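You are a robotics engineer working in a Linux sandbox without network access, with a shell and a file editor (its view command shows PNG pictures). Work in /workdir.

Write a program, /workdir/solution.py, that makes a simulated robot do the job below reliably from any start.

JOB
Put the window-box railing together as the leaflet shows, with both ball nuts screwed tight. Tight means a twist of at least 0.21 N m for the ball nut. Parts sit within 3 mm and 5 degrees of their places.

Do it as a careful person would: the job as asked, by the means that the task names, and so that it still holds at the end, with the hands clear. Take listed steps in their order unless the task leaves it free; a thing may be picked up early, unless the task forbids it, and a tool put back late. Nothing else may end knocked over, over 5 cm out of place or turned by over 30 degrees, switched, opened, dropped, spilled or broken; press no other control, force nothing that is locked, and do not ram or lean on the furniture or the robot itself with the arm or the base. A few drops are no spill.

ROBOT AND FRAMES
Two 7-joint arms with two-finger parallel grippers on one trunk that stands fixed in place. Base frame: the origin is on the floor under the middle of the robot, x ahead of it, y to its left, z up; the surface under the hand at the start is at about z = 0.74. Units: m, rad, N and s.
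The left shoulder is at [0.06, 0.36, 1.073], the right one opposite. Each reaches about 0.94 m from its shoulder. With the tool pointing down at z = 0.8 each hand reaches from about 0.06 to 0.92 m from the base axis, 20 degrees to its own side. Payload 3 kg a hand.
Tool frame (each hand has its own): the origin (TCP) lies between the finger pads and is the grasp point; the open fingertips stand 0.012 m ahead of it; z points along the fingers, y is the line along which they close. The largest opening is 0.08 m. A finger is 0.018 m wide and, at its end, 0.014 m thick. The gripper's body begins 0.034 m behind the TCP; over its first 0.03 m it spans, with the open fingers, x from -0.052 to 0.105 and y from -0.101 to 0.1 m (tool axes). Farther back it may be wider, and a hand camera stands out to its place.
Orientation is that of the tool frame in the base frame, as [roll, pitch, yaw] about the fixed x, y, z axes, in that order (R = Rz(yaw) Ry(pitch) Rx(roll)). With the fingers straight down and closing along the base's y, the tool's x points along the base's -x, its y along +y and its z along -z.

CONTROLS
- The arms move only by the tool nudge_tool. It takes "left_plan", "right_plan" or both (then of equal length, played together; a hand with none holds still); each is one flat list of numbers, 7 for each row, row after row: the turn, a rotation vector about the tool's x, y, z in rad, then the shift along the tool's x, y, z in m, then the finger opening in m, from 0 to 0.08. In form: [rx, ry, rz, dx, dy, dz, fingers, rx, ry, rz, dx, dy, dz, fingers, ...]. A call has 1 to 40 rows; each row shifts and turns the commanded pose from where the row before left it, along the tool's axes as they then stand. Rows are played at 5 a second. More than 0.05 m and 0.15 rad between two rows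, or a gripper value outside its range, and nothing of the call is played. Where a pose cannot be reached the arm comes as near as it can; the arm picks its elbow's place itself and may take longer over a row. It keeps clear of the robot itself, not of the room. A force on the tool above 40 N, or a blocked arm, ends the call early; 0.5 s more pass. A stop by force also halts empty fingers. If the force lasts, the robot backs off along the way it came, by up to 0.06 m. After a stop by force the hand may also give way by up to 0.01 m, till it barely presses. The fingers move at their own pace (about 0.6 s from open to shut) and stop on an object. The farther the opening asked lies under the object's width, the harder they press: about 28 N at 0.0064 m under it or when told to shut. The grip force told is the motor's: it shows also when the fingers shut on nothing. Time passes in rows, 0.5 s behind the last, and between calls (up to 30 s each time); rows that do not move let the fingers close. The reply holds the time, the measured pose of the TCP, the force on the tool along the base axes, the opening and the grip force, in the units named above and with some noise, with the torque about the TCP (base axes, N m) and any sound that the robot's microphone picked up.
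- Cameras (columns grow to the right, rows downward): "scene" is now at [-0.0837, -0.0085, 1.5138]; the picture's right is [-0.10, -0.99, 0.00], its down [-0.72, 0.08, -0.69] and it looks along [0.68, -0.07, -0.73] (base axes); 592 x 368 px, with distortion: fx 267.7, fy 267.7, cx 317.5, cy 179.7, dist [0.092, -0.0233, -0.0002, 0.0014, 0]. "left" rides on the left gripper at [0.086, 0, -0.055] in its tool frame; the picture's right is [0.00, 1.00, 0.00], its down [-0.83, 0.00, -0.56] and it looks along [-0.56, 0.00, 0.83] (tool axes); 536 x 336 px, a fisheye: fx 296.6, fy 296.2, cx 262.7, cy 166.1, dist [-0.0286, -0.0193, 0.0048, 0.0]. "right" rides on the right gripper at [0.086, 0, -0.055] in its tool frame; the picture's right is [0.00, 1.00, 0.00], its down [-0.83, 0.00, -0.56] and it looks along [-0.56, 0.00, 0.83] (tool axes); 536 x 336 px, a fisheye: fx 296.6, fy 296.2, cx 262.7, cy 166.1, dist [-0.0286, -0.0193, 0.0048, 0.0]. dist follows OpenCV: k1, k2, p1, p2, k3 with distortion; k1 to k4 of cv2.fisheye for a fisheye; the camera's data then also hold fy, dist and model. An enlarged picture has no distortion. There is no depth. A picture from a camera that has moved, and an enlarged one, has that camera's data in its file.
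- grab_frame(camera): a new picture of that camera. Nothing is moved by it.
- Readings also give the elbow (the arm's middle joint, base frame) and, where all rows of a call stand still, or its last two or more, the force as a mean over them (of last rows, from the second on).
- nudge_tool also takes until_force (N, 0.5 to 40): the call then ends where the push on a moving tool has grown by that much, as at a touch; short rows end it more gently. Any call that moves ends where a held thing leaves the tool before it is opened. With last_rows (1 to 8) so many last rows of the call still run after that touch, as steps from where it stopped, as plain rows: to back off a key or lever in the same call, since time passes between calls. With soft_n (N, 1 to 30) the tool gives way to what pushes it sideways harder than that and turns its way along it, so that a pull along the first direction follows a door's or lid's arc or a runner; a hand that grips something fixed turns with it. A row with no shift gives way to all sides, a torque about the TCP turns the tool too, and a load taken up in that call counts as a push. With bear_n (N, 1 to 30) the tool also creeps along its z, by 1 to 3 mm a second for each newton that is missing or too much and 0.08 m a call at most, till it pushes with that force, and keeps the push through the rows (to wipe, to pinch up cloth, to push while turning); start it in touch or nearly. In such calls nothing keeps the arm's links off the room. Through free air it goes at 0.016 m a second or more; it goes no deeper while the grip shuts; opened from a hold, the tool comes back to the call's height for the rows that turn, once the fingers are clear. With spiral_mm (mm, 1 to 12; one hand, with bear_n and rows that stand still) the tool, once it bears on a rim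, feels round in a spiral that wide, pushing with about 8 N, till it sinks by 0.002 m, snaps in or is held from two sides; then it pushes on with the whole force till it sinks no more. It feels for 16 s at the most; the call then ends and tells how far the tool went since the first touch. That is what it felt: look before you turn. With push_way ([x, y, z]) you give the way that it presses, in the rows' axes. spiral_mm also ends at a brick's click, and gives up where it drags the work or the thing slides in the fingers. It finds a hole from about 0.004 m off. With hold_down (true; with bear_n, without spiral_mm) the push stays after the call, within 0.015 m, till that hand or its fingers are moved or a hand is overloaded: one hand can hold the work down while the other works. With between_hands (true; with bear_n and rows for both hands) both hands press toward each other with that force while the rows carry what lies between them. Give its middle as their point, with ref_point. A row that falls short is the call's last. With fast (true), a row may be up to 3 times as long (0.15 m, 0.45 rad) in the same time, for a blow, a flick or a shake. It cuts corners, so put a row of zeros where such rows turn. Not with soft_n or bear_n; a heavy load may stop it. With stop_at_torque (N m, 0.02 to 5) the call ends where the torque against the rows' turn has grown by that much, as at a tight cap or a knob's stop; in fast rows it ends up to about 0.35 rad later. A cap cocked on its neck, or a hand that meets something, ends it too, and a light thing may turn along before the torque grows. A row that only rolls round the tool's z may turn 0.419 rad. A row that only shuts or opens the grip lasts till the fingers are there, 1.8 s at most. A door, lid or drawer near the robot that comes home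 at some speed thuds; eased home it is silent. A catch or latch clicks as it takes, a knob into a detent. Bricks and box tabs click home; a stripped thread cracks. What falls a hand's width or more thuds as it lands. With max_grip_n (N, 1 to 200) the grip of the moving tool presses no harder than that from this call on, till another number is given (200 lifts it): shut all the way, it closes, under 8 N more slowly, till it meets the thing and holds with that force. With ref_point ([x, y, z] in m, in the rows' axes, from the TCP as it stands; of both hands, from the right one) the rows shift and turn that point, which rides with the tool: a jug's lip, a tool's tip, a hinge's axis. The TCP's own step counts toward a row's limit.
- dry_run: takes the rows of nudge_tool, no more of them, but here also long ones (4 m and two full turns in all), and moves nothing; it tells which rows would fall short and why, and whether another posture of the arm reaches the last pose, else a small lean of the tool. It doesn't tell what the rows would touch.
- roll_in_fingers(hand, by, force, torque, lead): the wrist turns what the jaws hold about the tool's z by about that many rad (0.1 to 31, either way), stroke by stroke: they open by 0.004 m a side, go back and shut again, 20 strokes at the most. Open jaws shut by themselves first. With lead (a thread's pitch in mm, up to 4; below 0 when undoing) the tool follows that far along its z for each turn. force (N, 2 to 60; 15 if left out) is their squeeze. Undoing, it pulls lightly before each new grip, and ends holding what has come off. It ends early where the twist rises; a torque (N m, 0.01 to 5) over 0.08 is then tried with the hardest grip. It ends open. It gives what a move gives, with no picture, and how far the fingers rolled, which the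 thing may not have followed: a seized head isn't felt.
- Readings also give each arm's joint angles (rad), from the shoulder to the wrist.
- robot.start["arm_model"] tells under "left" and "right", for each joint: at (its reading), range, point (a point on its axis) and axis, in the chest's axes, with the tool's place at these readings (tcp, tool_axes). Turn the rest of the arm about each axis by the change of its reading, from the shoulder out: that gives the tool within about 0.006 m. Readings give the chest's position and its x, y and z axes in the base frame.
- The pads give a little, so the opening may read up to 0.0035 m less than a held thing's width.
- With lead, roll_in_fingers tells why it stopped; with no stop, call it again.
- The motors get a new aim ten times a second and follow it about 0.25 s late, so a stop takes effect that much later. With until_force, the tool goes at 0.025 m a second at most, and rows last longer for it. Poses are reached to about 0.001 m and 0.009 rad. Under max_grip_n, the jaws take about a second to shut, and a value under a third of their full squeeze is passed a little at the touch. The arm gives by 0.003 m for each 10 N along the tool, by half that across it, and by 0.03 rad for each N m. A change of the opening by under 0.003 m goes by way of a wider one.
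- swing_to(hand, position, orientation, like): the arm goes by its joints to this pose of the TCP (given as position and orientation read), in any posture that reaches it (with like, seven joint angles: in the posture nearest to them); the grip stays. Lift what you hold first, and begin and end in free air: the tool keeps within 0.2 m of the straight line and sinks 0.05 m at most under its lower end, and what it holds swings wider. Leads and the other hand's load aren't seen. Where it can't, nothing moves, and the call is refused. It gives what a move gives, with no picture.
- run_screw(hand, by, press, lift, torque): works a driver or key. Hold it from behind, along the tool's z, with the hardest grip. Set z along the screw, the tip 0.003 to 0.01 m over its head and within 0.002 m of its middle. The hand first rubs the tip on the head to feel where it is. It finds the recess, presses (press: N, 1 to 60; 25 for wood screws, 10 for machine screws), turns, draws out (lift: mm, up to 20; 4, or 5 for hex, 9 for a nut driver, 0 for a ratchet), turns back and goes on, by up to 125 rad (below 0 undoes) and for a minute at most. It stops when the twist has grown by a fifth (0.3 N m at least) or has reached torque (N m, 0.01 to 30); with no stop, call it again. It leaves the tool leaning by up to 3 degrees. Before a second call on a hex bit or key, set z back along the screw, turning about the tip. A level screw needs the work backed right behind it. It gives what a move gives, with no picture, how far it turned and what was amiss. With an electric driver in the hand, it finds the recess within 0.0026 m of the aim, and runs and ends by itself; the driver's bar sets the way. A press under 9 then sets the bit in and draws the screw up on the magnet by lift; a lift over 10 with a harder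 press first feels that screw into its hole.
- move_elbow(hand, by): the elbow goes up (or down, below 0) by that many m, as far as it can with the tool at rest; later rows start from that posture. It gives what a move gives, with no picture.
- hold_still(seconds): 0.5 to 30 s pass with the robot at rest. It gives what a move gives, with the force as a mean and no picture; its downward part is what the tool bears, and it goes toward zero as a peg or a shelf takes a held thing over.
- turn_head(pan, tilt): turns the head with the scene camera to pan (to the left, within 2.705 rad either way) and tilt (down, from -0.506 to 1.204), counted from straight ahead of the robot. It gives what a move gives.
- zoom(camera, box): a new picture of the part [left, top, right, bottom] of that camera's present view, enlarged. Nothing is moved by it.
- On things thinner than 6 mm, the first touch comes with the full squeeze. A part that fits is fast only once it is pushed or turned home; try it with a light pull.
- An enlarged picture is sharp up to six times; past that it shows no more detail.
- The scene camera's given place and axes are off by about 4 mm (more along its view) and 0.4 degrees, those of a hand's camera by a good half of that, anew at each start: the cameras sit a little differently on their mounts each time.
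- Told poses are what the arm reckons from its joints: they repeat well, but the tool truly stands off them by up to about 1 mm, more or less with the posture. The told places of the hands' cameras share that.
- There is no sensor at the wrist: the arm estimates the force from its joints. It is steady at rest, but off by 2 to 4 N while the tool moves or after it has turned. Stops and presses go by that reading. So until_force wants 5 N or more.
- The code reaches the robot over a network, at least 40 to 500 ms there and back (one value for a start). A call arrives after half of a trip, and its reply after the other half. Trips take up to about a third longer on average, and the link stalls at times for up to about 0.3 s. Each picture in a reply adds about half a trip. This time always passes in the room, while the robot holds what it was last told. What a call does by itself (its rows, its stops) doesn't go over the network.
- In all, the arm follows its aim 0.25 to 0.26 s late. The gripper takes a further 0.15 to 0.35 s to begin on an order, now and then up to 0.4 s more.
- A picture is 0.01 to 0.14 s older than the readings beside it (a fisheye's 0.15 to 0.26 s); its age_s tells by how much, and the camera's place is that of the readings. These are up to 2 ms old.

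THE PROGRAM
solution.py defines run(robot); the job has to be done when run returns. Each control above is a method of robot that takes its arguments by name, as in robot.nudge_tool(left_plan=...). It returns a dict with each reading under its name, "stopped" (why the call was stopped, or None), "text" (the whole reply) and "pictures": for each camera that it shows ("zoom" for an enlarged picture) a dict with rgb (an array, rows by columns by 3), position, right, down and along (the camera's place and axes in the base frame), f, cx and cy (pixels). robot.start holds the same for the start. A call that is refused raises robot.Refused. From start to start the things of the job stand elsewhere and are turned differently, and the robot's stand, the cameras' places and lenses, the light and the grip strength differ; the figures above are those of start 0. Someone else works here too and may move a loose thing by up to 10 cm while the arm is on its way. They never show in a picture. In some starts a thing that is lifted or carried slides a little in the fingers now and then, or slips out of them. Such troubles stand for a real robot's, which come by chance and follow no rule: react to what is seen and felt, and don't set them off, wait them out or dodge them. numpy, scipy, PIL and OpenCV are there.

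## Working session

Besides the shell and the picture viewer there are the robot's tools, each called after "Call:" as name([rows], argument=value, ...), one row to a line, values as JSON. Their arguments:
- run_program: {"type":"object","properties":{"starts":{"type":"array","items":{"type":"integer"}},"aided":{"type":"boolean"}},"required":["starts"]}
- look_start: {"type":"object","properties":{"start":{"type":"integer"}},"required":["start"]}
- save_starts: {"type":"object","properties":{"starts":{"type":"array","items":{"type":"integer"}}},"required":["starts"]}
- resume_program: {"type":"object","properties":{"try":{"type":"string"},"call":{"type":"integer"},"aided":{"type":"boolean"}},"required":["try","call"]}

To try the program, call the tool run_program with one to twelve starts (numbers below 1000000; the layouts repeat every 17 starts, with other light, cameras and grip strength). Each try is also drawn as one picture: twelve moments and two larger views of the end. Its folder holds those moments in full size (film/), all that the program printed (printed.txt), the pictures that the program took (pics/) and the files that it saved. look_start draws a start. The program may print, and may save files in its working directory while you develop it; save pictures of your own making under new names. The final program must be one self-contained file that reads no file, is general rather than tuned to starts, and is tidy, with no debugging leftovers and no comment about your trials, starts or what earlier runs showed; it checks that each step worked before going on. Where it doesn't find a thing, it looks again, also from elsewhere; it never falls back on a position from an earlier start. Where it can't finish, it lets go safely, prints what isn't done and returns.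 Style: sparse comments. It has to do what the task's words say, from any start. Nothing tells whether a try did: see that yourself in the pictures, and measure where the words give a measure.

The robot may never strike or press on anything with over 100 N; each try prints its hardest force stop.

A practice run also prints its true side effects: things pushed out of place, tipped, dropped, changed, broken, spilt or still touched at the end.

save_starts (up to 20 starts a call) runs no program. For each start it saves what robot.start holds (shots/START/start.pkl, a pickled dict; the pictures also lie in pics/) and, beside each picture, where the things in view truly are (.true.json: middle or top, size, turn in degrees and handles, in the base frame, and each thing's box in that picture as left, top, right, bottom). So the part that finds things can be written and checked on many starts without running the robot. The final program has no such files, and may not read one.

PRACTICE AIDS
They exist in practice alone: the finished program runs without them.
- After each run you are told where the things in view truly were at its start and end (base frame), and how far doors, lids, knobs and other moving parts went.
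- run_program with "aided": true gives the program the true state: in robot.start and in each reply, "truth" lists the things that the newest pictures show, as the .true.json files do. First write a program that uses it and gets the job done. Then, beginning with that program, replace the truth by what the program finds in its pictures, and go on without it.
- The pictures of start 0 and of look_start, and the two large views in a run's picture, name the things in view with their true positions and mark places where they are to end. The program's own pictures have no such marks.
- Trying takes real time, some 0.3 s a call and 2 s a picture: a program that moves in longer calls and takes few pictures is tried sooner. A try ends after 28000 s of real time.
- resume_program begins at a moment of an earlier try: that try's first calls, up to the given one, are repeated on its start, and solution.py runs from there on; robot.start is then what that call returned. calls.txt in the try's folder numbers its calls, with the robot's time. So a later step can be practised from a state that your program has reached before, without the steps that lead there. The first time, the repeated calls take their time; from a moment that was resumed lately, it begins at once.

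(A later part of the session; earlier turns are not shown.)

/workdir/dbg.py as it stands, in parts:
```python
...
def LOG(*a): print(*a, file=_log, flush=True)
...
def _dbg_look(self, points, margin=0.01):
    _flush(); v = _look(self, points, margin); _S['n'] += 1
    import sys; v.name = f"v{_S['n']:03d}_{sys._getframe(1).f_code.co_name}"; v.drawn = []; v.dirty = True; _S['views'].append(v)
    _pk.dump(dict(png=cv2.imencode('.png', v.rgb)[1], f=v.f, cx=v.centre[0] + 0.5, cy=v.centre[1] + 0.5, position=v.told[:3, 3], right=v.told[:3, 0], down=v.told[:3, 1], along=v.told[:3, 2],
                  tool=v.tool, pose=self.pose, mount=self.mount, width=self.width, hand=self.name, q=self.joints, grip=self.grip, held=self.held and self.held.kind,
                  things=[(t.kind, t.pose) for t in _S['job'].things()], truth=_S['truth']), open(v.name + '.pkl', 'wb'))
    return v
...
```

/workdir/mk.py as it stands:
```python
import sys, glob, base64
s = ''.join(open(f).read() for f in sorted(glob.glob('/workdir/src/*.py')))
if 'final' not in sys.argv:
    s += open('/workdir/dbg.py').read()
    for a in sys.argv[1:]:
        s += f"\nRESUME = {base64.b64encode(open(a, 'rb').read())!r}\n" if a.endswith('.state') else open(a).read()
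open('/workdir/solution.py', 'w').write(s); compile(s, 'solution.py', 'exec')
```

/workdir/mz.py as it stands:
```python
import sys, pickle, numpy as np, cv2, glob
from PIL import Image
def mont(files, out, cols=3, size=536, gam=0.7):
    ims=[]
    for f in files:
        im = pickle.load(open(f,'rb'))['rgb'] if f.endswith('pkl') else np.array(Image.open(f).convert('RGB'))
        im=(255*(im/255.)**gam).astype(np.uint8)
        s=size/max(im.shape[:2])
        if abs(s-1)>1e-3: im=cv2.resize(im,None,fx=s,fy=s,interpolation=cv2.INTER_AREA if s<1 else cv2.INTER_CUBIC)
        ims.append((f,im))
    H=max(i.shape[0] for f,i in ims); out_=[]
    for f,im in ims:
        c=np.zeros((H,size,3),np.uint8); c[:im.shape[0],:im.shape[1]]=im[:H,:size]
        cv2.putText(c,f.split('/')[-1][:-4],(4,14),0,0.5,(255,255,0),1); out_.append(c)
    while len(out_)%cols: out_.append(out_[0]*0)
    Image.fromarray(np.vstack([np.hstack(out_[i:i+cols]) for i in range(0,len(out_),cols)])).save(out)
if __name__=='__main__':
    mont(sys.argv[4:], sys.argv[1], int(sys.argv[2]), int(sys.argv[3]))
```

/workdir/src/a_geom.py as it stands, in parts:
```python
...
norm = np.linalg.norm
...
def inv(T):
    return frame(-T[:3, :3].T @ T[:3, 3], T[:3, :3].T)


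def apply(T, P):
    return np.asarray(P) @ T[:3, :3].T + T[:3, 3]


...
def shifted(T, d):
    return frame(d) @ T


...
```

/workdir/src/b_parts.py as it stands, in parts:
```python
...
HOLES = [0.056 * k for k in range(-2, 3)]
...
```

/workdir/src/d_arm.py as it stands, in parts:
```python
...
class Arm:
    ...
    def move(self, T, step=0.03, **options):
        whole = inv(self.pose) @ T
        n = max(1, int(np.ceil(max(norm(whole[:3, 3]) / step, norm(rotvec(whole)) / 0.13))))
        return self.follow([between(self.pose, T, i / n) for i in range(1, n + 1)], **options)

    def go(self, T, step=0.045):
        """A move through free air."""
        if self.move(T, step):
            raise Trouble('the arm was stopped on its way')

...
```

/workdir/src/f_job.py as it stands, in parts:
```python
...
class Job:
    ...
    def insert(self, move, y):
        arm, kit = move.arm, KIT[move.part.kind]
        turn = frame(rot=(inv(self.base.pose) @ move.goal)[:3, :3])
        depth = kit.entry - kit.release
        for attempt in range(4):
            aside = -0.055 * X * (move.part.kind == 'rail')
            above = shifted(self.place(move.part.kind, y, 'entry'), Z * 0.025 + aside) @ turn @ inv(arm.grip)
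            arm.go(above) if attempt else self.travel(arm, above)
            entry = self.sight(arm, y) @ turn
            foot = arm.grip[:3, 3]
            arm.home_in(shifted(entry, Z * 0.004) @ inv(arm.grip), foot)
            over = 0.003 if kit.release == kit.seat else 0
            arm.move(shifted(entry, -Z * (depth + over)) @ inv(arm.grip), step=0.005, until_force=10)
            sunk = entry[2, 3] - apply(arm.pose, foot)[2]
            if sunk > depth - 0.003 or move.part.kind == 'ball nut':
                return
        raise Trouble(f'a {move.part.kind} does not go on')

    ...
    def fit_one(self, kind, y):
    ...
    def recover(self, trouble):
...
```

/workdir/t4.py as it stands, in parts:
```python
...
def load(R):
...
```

```bash
cd /workdir && cat runs/014_start4/log.txt | cut -c1-320 | head -28; ls runs/014_start4 runs/014_start4/film
```

```text
STATE 370
clear_the_way
STATE 370
fit_one rail 0.0
take rail left at [0.495 0.099 0.74 ] cost 0.34 lean 0.00 yaw -90>-90 to [0.639 0.1   0.916]
  #371 589.5 nudge l 4  p[0.4449, 0.2289, 0.9992] w0.0328 F[-0.6, 0.3, 0.5] q3 0.00 
  #372 592.2 swing l   p[0.4954, 0.0988, 1.0001] w0.0328 F[0.4, 0.6, 0.5] q3 -0.01 
     fit v061_take ['rail'] d[-0.3, -0.2, -0.0, -0.0, -0.0, -1.3] s 0.63
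  #375 595.8 nudge l 7  p[0.4947, 0.1, 0.8034] w0.0499 F[1.6, 0.9, 0.4] q3 0.01 
  #376 598.4 nudge l 3 {'until_force': 8} p[0.4942, 0.1003, 0.7549] w0.0499 F[-1.5, 0.0, 0.2] q3 0.01 
  #377 600.4 nudge l 2  p[0.4942, 0.1004, 0.755] w0.0301 F[-0.7, 0.4, 0.4] q3 0.01 
  #378 601.5 nudge l 2  p[0.4934, 0.1007, 0.769] w0.0299 F[-0.5, 0.4, -3.6] q3 0.01 
insert
  #379 603.4 nudge l 6  p[0.4947, 0.1011, 0.9997] w0.0299 F[-1.1, 0.1, -5.0] q3 0.05 
  #380 605.5 swing l   p[0.5838, 0.1006, 0.9999] w0.0299 F[-0.6, 0.4, -3.4] q3 0.02 
  #381 606.4 nudge l 1  p[0.5837, 0.0995, 0.9939] w0.0299 F[-1.5, 0.2, -3.3] q3 0.02 
     fit v062_sight ['rail'] d[0.1, 0.1, -0.6, 8.5, 0.5, 0.3] s 0.71
     fit v062_sight ['base'] d[0.4, -0.4, -0.0, -0.0, 0.0, 1.3] s 0.81
  #384 609.1 nudge l 2  p[0.6399, 0.1001, 0.9745] w0.0299 F[-1.1, 0.9, -3.6] q3 0.01 
  #385 612.0 nudge l 10 {'until_force': 10} p[0.6405, 0.0993, 0.9346] w0.0299 F[0.6, -1.3, -2.6] q3 0.01 ["stopped in row 10 (left hand): the force on the tool changed by as much as was asked; the commanded pose now lies on the row's line, as far along as the tool got"]
     STOPPED stopped in row 10 (left hand): the force on the tool changed by as much as was asked; the commanded pose now lies on the row's line, as far along as the tool got
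  #386 613.9 nudge l 2  p[0.5847, 0.0995, 0.9943] w0.0301 F[1.8, -0.5, -2.9] q3 0.03 
     fit v063_sight ['rail'] d[-0.0, -0.6, -1.7, -2.4, 0.4, 0.1] s 0.49
     fit v063_sight ['base'] d[-0.0, 0.2, -0.0, 0.0, -0.0, 0.0] s 0.33
TROUBLE the place for a part cannot be made out
recover
Traceback (most recent call last):
  File "solution.py", line 1329, in run
runs/014_start4:
calls.txt
film
film.png
log.txt
pics
printed.txt
s0370.state
solution.py
v061_take.jpg
v061_take.pkl
v062_sight.jpg
v062_sight.pkl
v063_sight.jpg
v063_sight.pkl

runs/014_start4/film:
00_583s.png
01_583s.png
02_583s.png
03_615s.png
04_615s.png
05_615s.png
06_615s.png
07_615s.png
08_615s.png
09_615s.png
10_615s.png
11_615s.png
```

View /workdir/runs/014_start4/film.png

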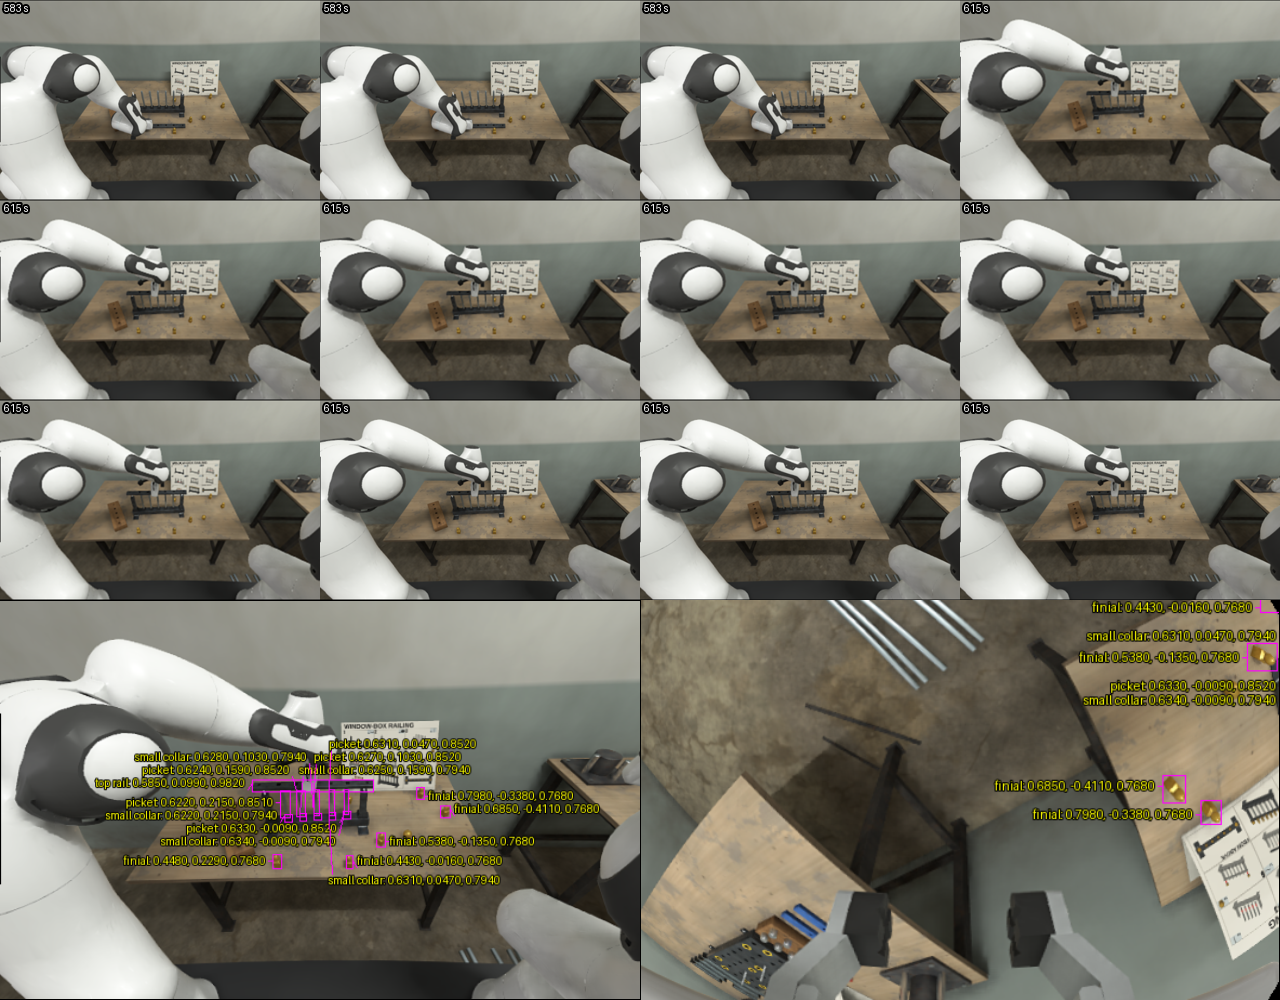

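```bash
cd /workdir && python3 - <<'E'
s=open('src/f_job.py').read()
s=s.replace('''            arm.move(shifted(entry, -Z * (depth + over)) @ inv(arm.grip), step=0.005, until_force=10)
            sunk = entry[2, 3] - apply(arm.pose, foot)[2]
            if sunk > depth - 0.003 or move.part.kind == 'ball nut':
                return
''','''            for step, force in ((0.005, 10), (0.002, 14)):
                arm.move(shifted(entry, -Z * (depth + over)) @ inv(arm.grip), step=step, until_force=force)
                sunk = entry[2, 3] - apply(arm.pose, foot)[2]
                if sunk > depth - 0.002 or move.part.kind == 'ball nut':
                    return
            if move.part.kind in ('rail', 'finial') and sunk > 0.01:
                return
            arm.go(shifted(arm.pose, Z * (sunk + 0.025)), step=0.01)
''')
open('src/f_job.py','w').write(s)
s=open('dbg.py').read()
s=s.replace('''    import sys; v.name''','''    if _S['truth']:
        c = np.mean(np.atleast_2d(points), axis=0); tt = _S['truth']; tt = tt['things'] if isinstance(tt, dict) else tt
        LOG('     truth', [(t['name'], t['centre'], t.get('turn_deg', t.get('turn'))) for t in tt if norm((np.array(t['centre']) - c)[:2]) < 0.03 and (t['name'] != 'picket' or len(tt) < 4 or 1)])
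    import sys; v.name''')
open('dbg.py','w').write(s)
E
python3 - <<'E'
import json
print(json.load(open('/workdir/shots/0/pics/000_scene.true.json'))['things'][:2], json.load(open('/workdir/shots/0/pics/000_scene.true.json')).keys())
E
python3 mk.py runs/011_start4/s0370.state
```

```text
[{'name': 'picket', 'centre': [0.691, 0.351, 0.848], 'size': [0.012, 0.012, 0.205], 'yaw': -89.0, 'tilt': 0, 'foot_top_z': [0.746, 0.951], 'box': [185, 134, 205, 173]}, {'name': 'small collar', 'centre': [0.803, -0.055, 0.748], 'size': [0.026, 0.026, 0.017], 'yaw': -117.0, 'tilt': 0, 'foot_top_z': [0.74, 0.757], 'box': [304, 148, 312, 156]}] dict_keys(['time_s', 'things'])
```

Call:
resume_program(try="011_start4", call=370, aided=true)

```text
start 4: the program ran to its end; ended at 720 s after 80 calls; force stops 0; side effects: ball nut was dropped, not set down; picket shoe was dropped, not set down; picket shoe was dropped, not set down; picket shoe was dropped, not set down; picket shoe was dropped, not set down; picket shoe was dropped, not set down; picture: runs/015_start4/film.png
truly, at the start (base frame, m): picket middle [0.5, 0.368, 0.848], turned -61.0 degrees; small collar middle [0.441, -0.194, 0.748], turned 179.0 degrees; finial middle [0.798, -0.338, 0.768], turned 144.0 degrees; picket middle [0.546, 0.393, 0.848], turned -61.0 degrees; small collar middle [0.472, -0.132, 0.748], turned -123.0 degrees; finial middle [0.538, -0.135, 0.768], turned 46.0 degrees; picket middle [0.591, 0.418, 0.848], turned -61.0 degrees; small collar middle [0.598, -0.16, 0.748], turned 31.0 degrees; finial middle [0.685, -0.411, 0.768], turned 20.0 degrees; picket middle [0.637, 0.443, 0.848], turned -61.0 degrees; small collar middle [0.551, -0.452, 0.748], turned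 72.0 degrees; finial middle [0.791, -0.179, 0.768], turned -148.0 degrees; picket middle [0.683, 0.468, 0.848], turned -61.0 degrees; small collar middle [0.478, -0.307, 0.748], turned -101.0 degrees; finial middle [0.539, 0.075, 0.768], turned -19.0 degrees; top rail middle [0.495, 0.1, 0.747], turned -90.0 degrees
truly, at the end (base frame, m): picket middle [0.64, -0.012, 0.851], turned 0.0 degrees; small collar middle [0.641, -0.012, 0.794], turned -90.0 degrees; finial middle [0.798, -0.338, 0.768], turned 143.0 degrees; picket middle [0.64, 0.212, 0.851], turned 0.0 degrees; small collar middle [0.64, 0.156, 0.794], turned -90.0 degrees; finial middle [0.538, -0.135, 0.768], turned 46.0 degrees; picket middle [0.64, 0.1, 0.851], turned 0.0 degrees; small collar middle [0.64, 0.212, 0.794], turned 180.0 degrees; finial middle [0.685, -0.411, 0.768], turned 20.0 degrees; picket middle [0.64, 0.044, 0.851], turned -90.0 degrees; small collar middle [0.64, 0.1, 0.794], turned -1.0 degrees; finial middle [0.443, -0.016, 0.768], turned 0.0 degrees; picket middle [0.64, 0.156, 0.851], turned 0.0 degrees; small collar middle [0.64, 0.044, 0.794], turned -180.0 degrees; finial middle [0.448, 0.229, 0.768], turned 0.0 degrees; top rail middle [0.639, 0.1, 0.923], turned -90.0 degrees
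#400 trouble: a ball nut slipped out of the fingers
#407 trouble: a ball nut is not where it was
#450 trouble: no ball nut can be reached
  ~~~~~~~~~~~~^^^^^^^^^
  File "solution.py", line 1299, in g
    try: r = f(self, *a, **k)
             ~^^^^^^^^^^^^^^^
  File "solution.py", line 1189, in fit_one
    raise Trouble(f'no {kind} can be reached')
<run_path>.Trouble: no ball nut can be reached

calls 450 pictures 76 sim 718.9 real 199 cpu 10
```

```bash
cd /workdir && sed -i "s/t.get('turn_deg', t.get('turn'))/t['yaw'], t['tilt']/" dbg.py; cat runs/015_start4/log.txt | cut -c1-250 | sed -n 12,75p; ls runs/015_start4 | grep jpg | tr '\n' ' '
```

```text
  #377 600.0 nudge l 1 {'until_force': 8} p[0.4939, 0.1007, 0.7539] w0.0499 F[0.2, -0.5, 0.1] q3 0.01 
  #378 602.0 nudge l 2  p[0.494, 0.1005, 0.7542] w0.0301 F[-0.2, -0.2, 0.1] q3 0.01 
  #379 603.0 nudge l 2  p[0.4937, 0.1012, 0.7686] w0.0299 F[0.2, -0.4, -3.3] q3 0.01 
insert
  #380 605.1 nudge l 6  p[0.4938, 0.0998, 1.0001] w0.0299 F[0.7, -0.7, -4.1] q3 0.05 
  #381 606.6 swing l   p[0.5844, 0.1008, 0.9998] w0.0299 F[-1.0, -0.3, -3.2] q3 0.02 
  #382 607.5 nudge l 1  p[0.5842, 0.1002, 0.9938] w0.0299 F[0.3, -0.8, -3.5] q3 0.02 
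     truth [('top rail', [0.584, 0.1, 0.986], None)]
     fit v062_sight ['rail'] d[0.1, -0.3, -0.5, 6.9, 0.4, 0.6] s 0.72
     fit v062_sight ['base'] d[0.1, -0.1, -0.0, -0.0, 0.0, 1.4] s 0.78
  #385 610.2 nudge l 2  p[0.6395, 0.0995, 0.9731] w0.0299 F[-0.7, -0.8, -3.3] q3 0.01 
  #386 612.8 nudge l 10 {'until_force': 10} p[0.6393, 0.0999, 0.9302] w0.0301 F[0.1, 0.5, 2.0] q3 0.01 
  #387 614.7 nudge l 2 {'max_grip_n': 200} p[0.6392, 0.1, 0.9302] w0.041 F[0.7, 0.4, -0.6] q3 0.01 
  #388 615.8 nudge l 2  p[0.639, 0.1002, 0.9816] w0.041 F[0.1, -0.2, -0.5] q3 0.02 
check
     truth [('picket', [0.64, 0.1, 0.851], None), ('small collar', [0.64, 0.1, 0.794], None), ('top rail', [0.639, 0.1, 0.923], None)]
     fit v063_check ['rail'] d[-0.6, -0.3, -1.8, 0.0, -0.0, -1.8] s 0.89
STATE 390
fit_one ball nut -0.175
take ball nut right at [ 0.564 -0.238  0.74 ] cost 0.29 lean 0.00 yaw 40>0 to [ 0.639 -0.075  0.93 ]
  #391 618.9 nudge l 1  p[0.6388, 0.0995, 1.0003] w0.041 F[0.0, 0.1, 0.8] q3 0.02 
  #392 621.8 swing l   p[0.2994, 0.6199, 1.1502] w0.041 F[-1.5, -0.3, 1.4] q3 0.01 
  #393 624.6 swing r   p[0.564, -0.2377, 0.9995] w0.0364 F[-1.1, 0.6, 0.3] q3 0.07 
     truth []
     fit v064_take ['ball nut'] d[-0.2, 0.2, -0.0, -0.0, -0.0, -3.4] s 0.95
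  #396 628.1 nudge r 7  p[0.5627, -0.2376, 0.8129] w0.0524 F[-1.2, -0.2, 0.5] q3 0.01 
  #397 630.8 nudge r 3 {'until_force': 8} p[0.5638, -0.238, 0.7623] w0.0524 F[0.9, 0.6, -0.7] q3 0.01 
  #398 632.3 nudge r 2  p[0.5637, -0.238, 0.7623] w0.0322 F[0.6, 0.8, -1.0] q3 0.01 
  #399 633.5 nudge r 2  p[0.5635, -0.238, 0.7767] w0.0322 F[1.4, 0.2, -3.2] q3 0.01 
insert
  #400 635.5 nudge r 5  p[0.5642, -0.2376, 1.0007] w0.0 F[-0.6, 0.5, -1.7] q3 0.02 ['stopped in row 5 (right hand): the held thing left the tool; the commanded pose is now the measured one']
     STOPPED stopped in row 5 (right hand): the held thing left the tool; the commanded pose is now the measured one
TROUBLE a ball nut slipped out of the fingers
recover
  #401 637.0 nudge r 2 {'max_grip_n': 200} p[0.5642, -0.2375, 1.001] w0.04 F[-0.3, 0.7, -1.4] q3 0.02 
look_round
  #402 638.8 swing r   p[0.5195, -0.2368, 1.07] w0.04 F[1.5, 0.6, -0.4] q3 0.03 
     truth []
  mounts [[1.1, 1.0, 0.2, 3.1, 1.0, 2.7], [0.1, -0.3, 0.8, 0.4, -1.6, 0.8]]
  missing {}
   ball nut [ 0.6492 -0.2149  0.74  ] 1
STATE 404
fit_one ball nut -0.175
take ball nut right at [ 0.649 -0.215  0.74 ] cost 0.19 lean 0.00 yaw 46>0 to [ 0.639 -0.075  0.93 ]
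  #405 642.8 swing r   p[0.6495, -0.2149, 1.0004] w0.04 F[0.4, 1.0, 0.6] q3 0.06 
     truth []
     fit v066_take ['ball nut'] d[0.4, 0.8, -0.0, 0.0, -0.0, -49.8] s 0.38
TROUBLE a ball nut is not where it was
recover
look_round
  #408 646.2 swing r   p[0.6048, -0.2138, 1.0699] w0.04 F[2.4, -1.2, -1.2] q3 0.00 
     truth []
  #411 649.9 swing r   p[0.5446, -0.2884, 1.0697] w0.04 F[2.2, -0.6, 0.0] q3 -0.04 
     truth []
  #414 653.6 swing r   p[0.4953, -0.1194, 1.0697] w0.04 F[1.3, -0.8, -1.5] q3 0.12 
     truth [('finial', [0.538, -0.135, 0.768], None)]
  #417 657.2 swing r   p[0.6822, -0.0994, 1.0696] w0.04 F[0.6, 0.2, 0.6] q3 -0.01 
     truth []
  #420 660.8 swing r   p[0.7552, -0.2892, 1.0703] w0.04 F[1.3, 0.3, -0.2] q3 -0.07 
     truth []
  #423 664.8 swing r   p[0.5443, -0.0492, 1.0705] w0.04 F[1.0, -0.7, -0.9] q3 0.07 
     truth []
  #426 668.1 swing r   p[0.7046, -0.3603, 1.07] w0.04 F[0.7, 0.3, -0.8] q3 -0.00 
     truth []
v061_take.jpg v062_sight.jpg v063_check.jpg v064_take.jpg v065_survey_view.jpg v066_take.jpg v067_survey_view.jpg v068_survey_view.jpg v069_survey_view.jpg v070_survey_view.jpg v071_survey_view.jpg v072_survey_view.jpg v073_survey_view.jpg v074_take.jpg v075_sight.jpg v076_check.jpg 
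```

```bash
cd /workdir && R=runs/015_start4; python3 mz.py pics/a.png 4 400 $R/v062_sight.jpg $R/v063_check.jpg $R/v064_take.jpg $R/v065_survey_view.jpg $R/v066_take.jpg $R/v074_take.jpg $R/v075_sight.jpg $R/v076_check.jpg; cat runs/015_start4/log.txt | cut -c1-420 | sed -n 80,125p
```

```text
fit_one ball nut -0.175
take ball nut right at [ 0.651 -0.215  0.74 ] cost 0.19 lean 0.00 yaw 43>0 to [ 0.639 -0.075  0.93 ]
  #429 672.1 swing r   p[0.6503, -0.2149, 1.0003] w0.04 F[0.5, -0.2, -0.9] q3 0.02 
     truth []
     fit v074_take ['ball nut'] d[0.7, 0.3, -0.0, -0.0, -0.0, -36.1] s 0.47
  #432 675.7 nudge r 7  p[0.6493, -0.2156, 0.8128] w0.052 F[2.4, -0.4, 0.5] q3 0.02 
  #433 678.4 nudge r 3 {'until_force': 8} p[0.6491, -0.2166, 0.7616] w0.052 F[-0.1, 0.5, 0.6] q3 0.00 
  #434 679.3 nudge r 1 {'until_force': 8} p[0.6495, -0.2154, 0.7628] w0.052 F[-0.2, -0.5, -0.3] q3 0.00 
  #435 681.3 nudge r 2  p[0.6493, -0.2155, 0.7627] w0.0328 F[-0.1, -0.5, 0.0] q3 0.00 
  #436 682.4 nudge r 2  p[0.6498, -0.2159, 0.7778] w0.0328 F[-1.1, -0.3, -3.9] q3 0.01 
insert
  #437 684.1 nudge r 5  p[0.6482, -0.2164, 0.999] w0.0328 F[-0.2, -0.6, -3.9] q3 0.02 
  #438 686.2 swing r   p[0.6394, -0.0746, 1.0002] w0.0328 F[-2.0, -1.7, -2.9] q3 0.02 
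  #439 687.1 nudge r 1  p[0.6395, -0.0758, 0.9925] w0.0328 F[-1.7, -0.3, -2.0] q3 0.01 
     truth []
     fit v075_sight ['ball nut'] d[-0.0, -0.2, -0.2, 1.2, -0.3, 0.1] s 0.33
     fit v075_sight ['base'] d[0.1, -0.0, -0.0, -0.0, -0.0, 1.3] s 0.79
  #442 689.6 nudge r 1  p[0.6392, -0.0753, 0.9727] w0.0328 F[-1.8, -1.6, -2.9] q3 0.01 
  #443 690.8 nudge r 5 {'until_force': 10} p[0.6403, -0.0749, 0.9687] w0.0328 F[0.3, 0.2, -0.1] q3 0.01 ["stopped in row 3 (right hand): the force on the tool changed by as much as was asked; the commanded pose now lies on the row's line, as far along as the tool got"]
     STOPPED stopped in row 3 (right hand): the force on the tool changed by as much as was asked; the commanded pose now lies on the row's line, as far along as the tool got
screw
  #444 712.2 roll_ r  {'by': 31, 'force': 20, 'torque': 0.3, 'lead': 1.25} p[0.6402, -0.0738, 0.9664] w0.0 F[-1.4, 0.8, 0.4] q3 0.33 ['heard: thud', 'fingers rolled: 1.047', 'strokes: 1', 'stopped: the grip shut on nothing']
     STOPPED the grip shut on nothing
  #445 714.3 roll_ r  {'by': 31, 'force': 20, 'torque': 0.3, 'lead': 1.25} p[0.6402, -0.0738, 0.9664] w0.0 F[-1.5, 0.7, 0.4] q3 0.33 ['fingers rolled: 0.0', 'strokes: 0', 'stopped: the jaws are shut, and hold nothing']
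     STOPPED the jaws are shut, and hold nothing
  #446 716.5 roll_ r  {'by': 31, 'force': 20, 'torque': 0.3, 'lead': 1.25} p[0.6402, -0.0738, 0.9664] w0.0 F[-1.5, 0.7, 0.5] q3 0.33 ['fingers rolled: 0.0', 'strokes: 0', 'stopped: the jaws are shut, and hold nothing']
     STOPPED the jaws are shut, and hold nothing
  #447 717.8 nudge r 2 {'max_grip_n': 200} p[0.6402, -0.0738, 0.9664] w0.011 F[-1.5, 0.7, 0.6] q3 0.33 
  #448 718.9 nudge r 2  p[0.6402, -0.0741, 1.0209] w0.011 F[-0.7, 0.8, -1.1] q3 0.35 
check
     truth []
     fit v076_check ['ball nut'] d[0.8, 0.1, 0.6, -0.0, 0.0, -3.3] s 0.06
STATE 450
fit_one ball nut 0.175
TROUBLE no ball nut can be reached
recover
Traceback (most recent call last):
  File "solution.py", line 1336, in run
    try: _run(_Robot(robot))
         ~~~~^^^^^^^^^^^^^^^
  File "solution.py", line 1239, in run
    Job(robot).assemble()
    ~~~~~~~~~~~~~~~~~~~^^
  File "solution.py", line 1233, in assemble
    self.recover(trouble)
    ~~~~~~~~~~~~^^^^^^^^^
```

View /workdir/pics/a.png

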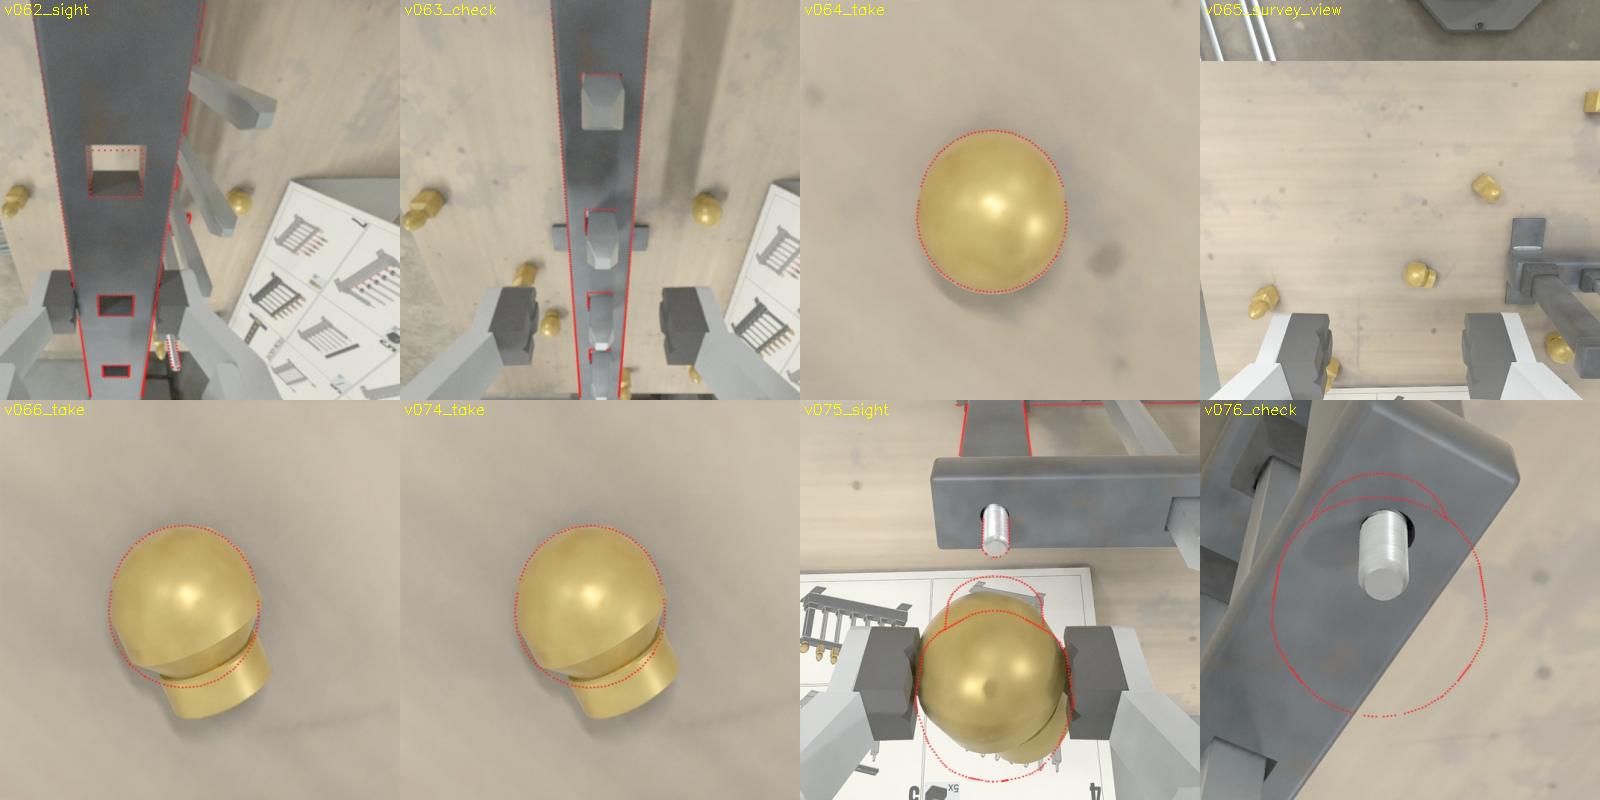

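```bash
cd /workdir && cat > exp4.py <<'E'

def _asm(self):
    for kind, ys in (('rail', [0.0]), ('ball nut', [-0.175]), ('finial', HOLES[:3])):
        for y in ys:
            for _ in range(3):
                if (kind, y) not in self.fitted:
                    try: self.fit_one(kind, y)
                    except Trouble as t: self.recover(t)
Job.assemble = _asm
E
python3 mk.py runs/011_start4/s0370.state exp4.py
```

```text
(no output)
```

Call:
resume_program(try="011_start4", call=370, aided=true)

```text
start 4: the program ran to its end; ended at 925 s after 102 calls; force stops 0; side effects: picket shoe was dropped, not set down; picket shoe was dropped, not set down; picket shoe was dropped, not set down; picket shoe was dropped, not set down; picket shoe was dropped, not set down; picture: runs/016_start4/film.png
truly, at the start (base frame, m): picket middle [0.5, 0.368, 0.848], turned -61.0 degrees; small collar middle [0.441, -0.194, 0.748], turned 179.0 degrees; finial middle [0.798, -0.338, 0.768], turned 144.0 degrees; picket middle [0.546, 0.393, 0.848], turned -61.0 degrees; small collar middle [0.472, -0.132, 0.748], turned -123.0 degrees; finial middle [0.538, -0.135, 0.768], turned 46.0 degrees; picket middle [0.591, 0.418, 0.848], turned -61.0 degrees; small collar middle [0.598, -0.16, 0.748], turned 31.0 degrees; finial middle [0.685, -0.411, 0.768], turned 20.0 degrees; picket middle [0.637, 0.443, 0.848], turned -61.0 degrees; small collar middle [0.551, -0.452, 0.748], turned 72.0 degrees; finial middle [0.791, -0.179, 0.768], turned -148.0 degrees; picket middle [0.683, 0.468, 0.848], turned -61.0 degrees; small collar middle [0.478, -0.307, 0.748], turned -101.0 degrees; finial middle [0.539, 0.075, 0.768], turned -19.0 degrees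; top rail middle [0.495, 0.1, 0.747], turned -90.0 degrees
truly, at the end (base frame, m): picket middle [0.639, -0.013, 0.851], turned 0.0 degrees; small collar middle [0.639, -0.013, 0.794], turned -90.0 degrees; picket middle [0.64, 0.211, 0.851], turned 0.0 degrees; small collar middle [0.639, 0.155, 0.794], turned -91.0 degrees; finial middle [0.639, 0.099, 0.958], turned 90.0 degrees; picket middle [0.639, 0.099, 0.851], turned 0.0 degrees; small collar middle [0.64, 0.211, 0.794], turned 180.0 degrees; finial middle [0.638, 0.043, 0.958], turned 90.0 degrees; picket middle [0.639, 0.043, 0.851], turned -90.0 degrees; small collar middle [0.64, 0.099, 0.794], turned -1.0 degrees; finial middle [0.639, -0.012, 0.958], turned -90.0 degrees; picket middle [0.64, 0.155, 0.851], turned 0.0 degrees; small collar middle [0.639, 0.044, 0.794], turned 180.0 degrees; finial middle [0.448, 0.229, 0.768], turned 0.0 degrees; top rail middle [0.639, 0.099, 0.923], turned -90.0 degrees; large collar middle [0.639, -0.075, 0.795], turned -90.0 degrees
calls 472 pictures 75 sim 923.2 real 691 cpu 7
```

```bash
cd /workdir && R=runs/016_start4; cat $R/log.txt | cut -c1-400 | sed -n '/^fit_one ball/,$p' | grep -v "swing\|truth \[\]" | cut -c1-330 | head -75; python3 mz.py pics/a.png 4 400 $R/v06[5-9]*.jpg $R/v07[1,2,5]*.jpg
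```

```text
fit_one ball nut -0.175
take ball nut right at [ 0.564 -0.238  0.74 ] cost 0.29 lean 0.00 yaw 40>0 to [ 0.639 -0.075  0.93 ]
  #391 615.3 nudge l 1  p[0.6394, 0.0992, 1.0005] w0.041 F[-0.4, 0.8, 0.6] q3 0.02 
     fit v064_take ['ball nut'] d[-0.3, 0.3, -0.0, 0.0, -0.0, -5.4] s 0.93
  #396 624.6 nudge r 7  p[0.563, -0.2382, 0.8123] w0.0524 F[-0.3, 1.4, 1.0] q3 0.00 
  #397 627.2 nudge r 3 {'until_force': 8} p[0.5638, -0.238, 0.7632] w0.0524 F[-0.5, 0.1, -0.6] q3 0.01 
  #398 628.7 nudge r 2  p[0.5638, -0.2381, 0.7632] w0.0322 F[-1.3, -0.9, 1.7] q3 0.01 
  #399 629.8 nudge r 2  p[0.5628, -0.2386, 0.7775] w0.0322 F[0.0, -0.9, -3.2] q3 0.01 
insert
  #400 631.5 nudge r 5  p[0.5632, -0.2373, 1.0] w0.0322 F[0.3, -1.2, -4.4] q3 0.02 
  #402 634.5 nudge r 1  p[0.6393, -0.0756, 0.9926] w0.0322 F[0.3, -1.4, -1.9] q3 0.00 
     fit v065_sight ['ball nut'] d[0.6, 0.5, -0.7, 16.8, 0.3, 0.2] s 0.74
     fit v065_sight ['base'] d[0.1, -0.3, -0.0, -0.0, -0.0, 1.0] s 0.80
  #405 636.9 nudge r 1  p[0.6385, -0.0744, 0.973] w0.0322 F[0.4, -0.6, -0.8] q3 0.01 
  #406 638.1 nudge r 1  p[0.6393, -0.0752, 0.973] w0.0322 F[-0.7, -0.7, -1.6] q3 0.01 
  #407 639.8 nudge r 5 {'until_force': 10} p[0.6389, -0.075, 0.961] w0.032 F[0.6, -0.3, 1.1] q3 0.01 ["stopped in row 5 (right hand): the force on the tool changed by as much as was asked; the commanded pose now lies on the row's line, as far along as the tool got"]
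     STOPPED stopped in row 5 (right hand): the force on the tool changed by as much as was asked; the commanded pose now lies on the row's line, as far along as the tool got
screw
  #408 706.5 roll_ r  {'by': 31, 'force': 20, 'torque': 0.3, 'lead': 1.25} p[0.6396, -0.075, 0.9578] w0.0493 F[1.0, -0.9, 0.8] q3 -0.12 ['fingers rolled: 17.104', 'strokes: 6']
  #409 773.6 roll_ r  {'by': 31, 'force': 20, 'torque': 0.3, 'lead': 1.25} p[0.6393, -0.0751, 0.9548] w0.0486 F[1.4, -1.0, 1.2] q3 -0.10 ['fingers rolled: 15.708', 'strokes: 6']
  #410 836.8 roll_ r  {'by': 31, 'force': 20, 'torque': 0.3, 'lead': 1.25} p[0.6397, -0.075, 0.955] w0.0488 F[0.1, -0.3, -0.8] q3 0.21 ['fingers rolled: 8.308', 'strokes: 6', 'stopped: the twist at the wrist rose to the torque asked for']
     STOPPED the twist at the wrist rose to the torque asked for
  #411 838.2 nudge r 2 {'max_grip_n': 200} p[0.6397, -0.075, 0.955] w0.0598 F[0.1, -0.4, -0.8] q3 0.21 
  #412 839.3 nudge r 2  p[0.64, -0.075, 1.0095] w0.0598 F[-0.6, -0.2, -1.1] q3 0.22 
check
     fit v066_check ['ball nut'] d[-1.7, -1.4, 0.8, 0.0, -0.0, -4.1] s 0.95
STATE 414
fit_one finial -0.112
take finial right at [ 0.444 -0.015  0.74 ] cost 0.23 lean 0.00 yaw 78>0 to [ 0.639 -0.012  0.93 ]
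     truth [('finial', [0.443, -0.016, 0.768], 0.0, 0)]
     fit v067_take ['finial'] d[-0.1, 0.1, 0.0, -0.0, -0.0, 63.1] s 0.85
  #418 847.6 nudge r 7  p[0.441, -0.0158, 0.8171] w0.0418 F[1.0, -0.8, -1.0] q3 0.03 
  #419 850.3 nudge r 3 {'until_force': 8} p[0.4421, -0.0164, 0.7673] w0.0418 F[-0.9, 0.9, 1.4] q3 0.02 
  #420 852.2 nudge r 2  p[0.442, -0.0165, 0.7674] w0.0218 F[-1.3, 1.0, 1.3] q3 0.02 
  #421 853.1 nudge r 1  p[0.4422, -0.0165, 0.7827] w0.0218 F[-0.8, 0.5, -1.0] q3 0.02 
insert
  #422 854.9 nudge r 5  p[0.4424, -0.0174, 1.0] w0.0218 F[-0.5, 1.5, -2.2] q3 0.07 
     truth [('picket', [0.639, -0.013, 0.851], 0.0, 0), ('small collar', [0.639, -0.013, 0.794], -90.0, 0), ('finial', [0.639, -0.012, 1.007], -90.0, 0)]
     fit v068_sight ['finial'] d[0.6, 0.7, -1.4, 3.7, -0.5, 0.9] s 0.82
     fit v068_sight ['picket'] d[0.1, -0.4, -0.0, 3.0, -6.4, 4.5] s 0.97
  #426 860.1 nudge r 1  p[0.6377, -0.0125, 0.9864] w0.0218 F[-0.5, 0.8, -0.6] q3 0.00 
  #427 862.2 nudge r 7 {'until_force': 10} p[0.6374, -0.0122, 0.9573] w0.0218 F[0.9, -1.2, 3.6] q3 0.00 
  #428 863.7 nudge r 2 {'max_grip_n': 200} p[0.6375, -0.0122, 0.9554] w0.0328 F[1.2, -0.6, 1.5] q3 0.00 
  #429 864.8 nudge r 2  p[0.6383, -0.0124, 1.0103] w0.0328 F[-0.2, -0.6, -0.7] q3 0.01 
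check
     truth [('picket', [0.639, -0.013, 0.851], 0.0, 0), ('small collar', [0.639, -0.013, 0.794], -90.0, 0), ('finial', [0.639, -0.012, 0.958], -90.0, 0)]
     fit v069_check ['finial'] d[-1.3, -0.3, -0.5, 0.0, -0.0, -5.4] s 0.87
STATE 431
fit_one finial -0.056
take finial right at [ 0.684 -0.411  0.74 ] cost 0.32 lean 0.00 yaw 19>90 to [0.639 0.044 0.93 ]
  #432 868.3 nudge r 1  p[0.6384, -0.0125, 1.0399] w0.0328 F[0.6, -0.2, 0.4] q3 0.01 
  #434 872.9 nudge r 1  p[0.6837, -0.4121, 1.0003] w0.0328 F[1.0, 0.4, -1.2] q3 -0.04 
     truth [('finial', [0.685, -0.411, 0.768], 20.0, 0)]
     fit v070_take ['finial'] d[0.2, 0.6, 0.0, 0.0, -0.0, 16.2] s 0.81
  #437 876.4 nudge r 7  p[0.6844, -0.4111, 0.8172] w0.0418 F[-0.4, -0.7, 1.1] q3 0.00 
  #438 879.1 nudge r 3 {'until_force': 8} p[0.6839, -0.4111, 0.7662] w0.0418 F[0.6, 0.5, -0.1] q3 0.00 
  #439 880.6 nudge r 2  p[0.684, -0.4111, 0.7663] w0.0216 F[0.5, 0.6, 0.0] q3 0.00 
  #440 881.7 nudge r 2  p[0.6835, -0.4119, 0.7814] w0.0216 F[0.7, 0.6, -2.5] q3 0.00 
insert
  #441 883.7 nudge r 6  p[0.6844, -0.4115, 1.0396] w0.0216 F[1.2, -0.3, -2.2] q3 0.01 
  #443 886.7 nudge r 1  p[0.6397, 0.0428, 1.0054] w0.0216 F[0.6, -0.1, -2.7] q3 0.02 
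     truth [('finial', [0.64, 0.043, 1.007], 90.0, 0), ('picket', [0.639, 0.043, 0.851], -90.0, 0), ('small collar', [0.639, 0.044, 0.794], 180.0, 0)]
     fit v071_sight ['finial'] d[0.6, 0.6, -1.3, -6.5, -1.2, 0.2] s 0.83
     fit v071_sight ['picket'] d[-0.1, -0.0, 0.0, 7.3, -2.1, -5.0] s 0.90
  #446 889.1 nudge r 1  p[0.638, 0.0419, 0.985] w0.0216 F[0.0, 0.0, -2.9] q3 0.03 
  #447 891.1 nudge r 7 {'until_force': 10} p[0.6377, 0.0418, 0.9562] w0.0216 F[-0.2, 0.8, 4.8] q3 0.03 
  #448 892.6 nudge r 2 {'max_grip_n': 200} p[0.6379, 0.0414, 0.9545] w0.0326 F[-0.2, 0.8, 1.7] q3 0.03 
  #449 893.7 nudge r 2  p[0.6377, 0.0407, 1.009] w0.0326 F[1.1, -0.2, -0.6] q3 0.04 
check
     truth [('finial', [0.638, 0.043, 0.958], 90.0, 0), ('picket', [0.639, 0.043, 0.851], -90.0, 0), ('small collar', [0.639, 0.044, 0.794], 180.0, 0)]
     fit v072_check ['finial'] d[-2.1, -1.9, 0.2, 0.0, -0.0, -6.4] s 0.86
STATE 451
fit_one finial 0.0
take finial right at [ 0.537 -0.135  0.74 ] cost 0.32 lean 0.00 yaw 46>90 to [0.639 0.1   0.93 ]
  #452 897.1 nudge r 1  p[0.6377, 0.0406, 1.0393] w0.0326 F[0.0, 1.0, -1.8] q3 0.04 
```

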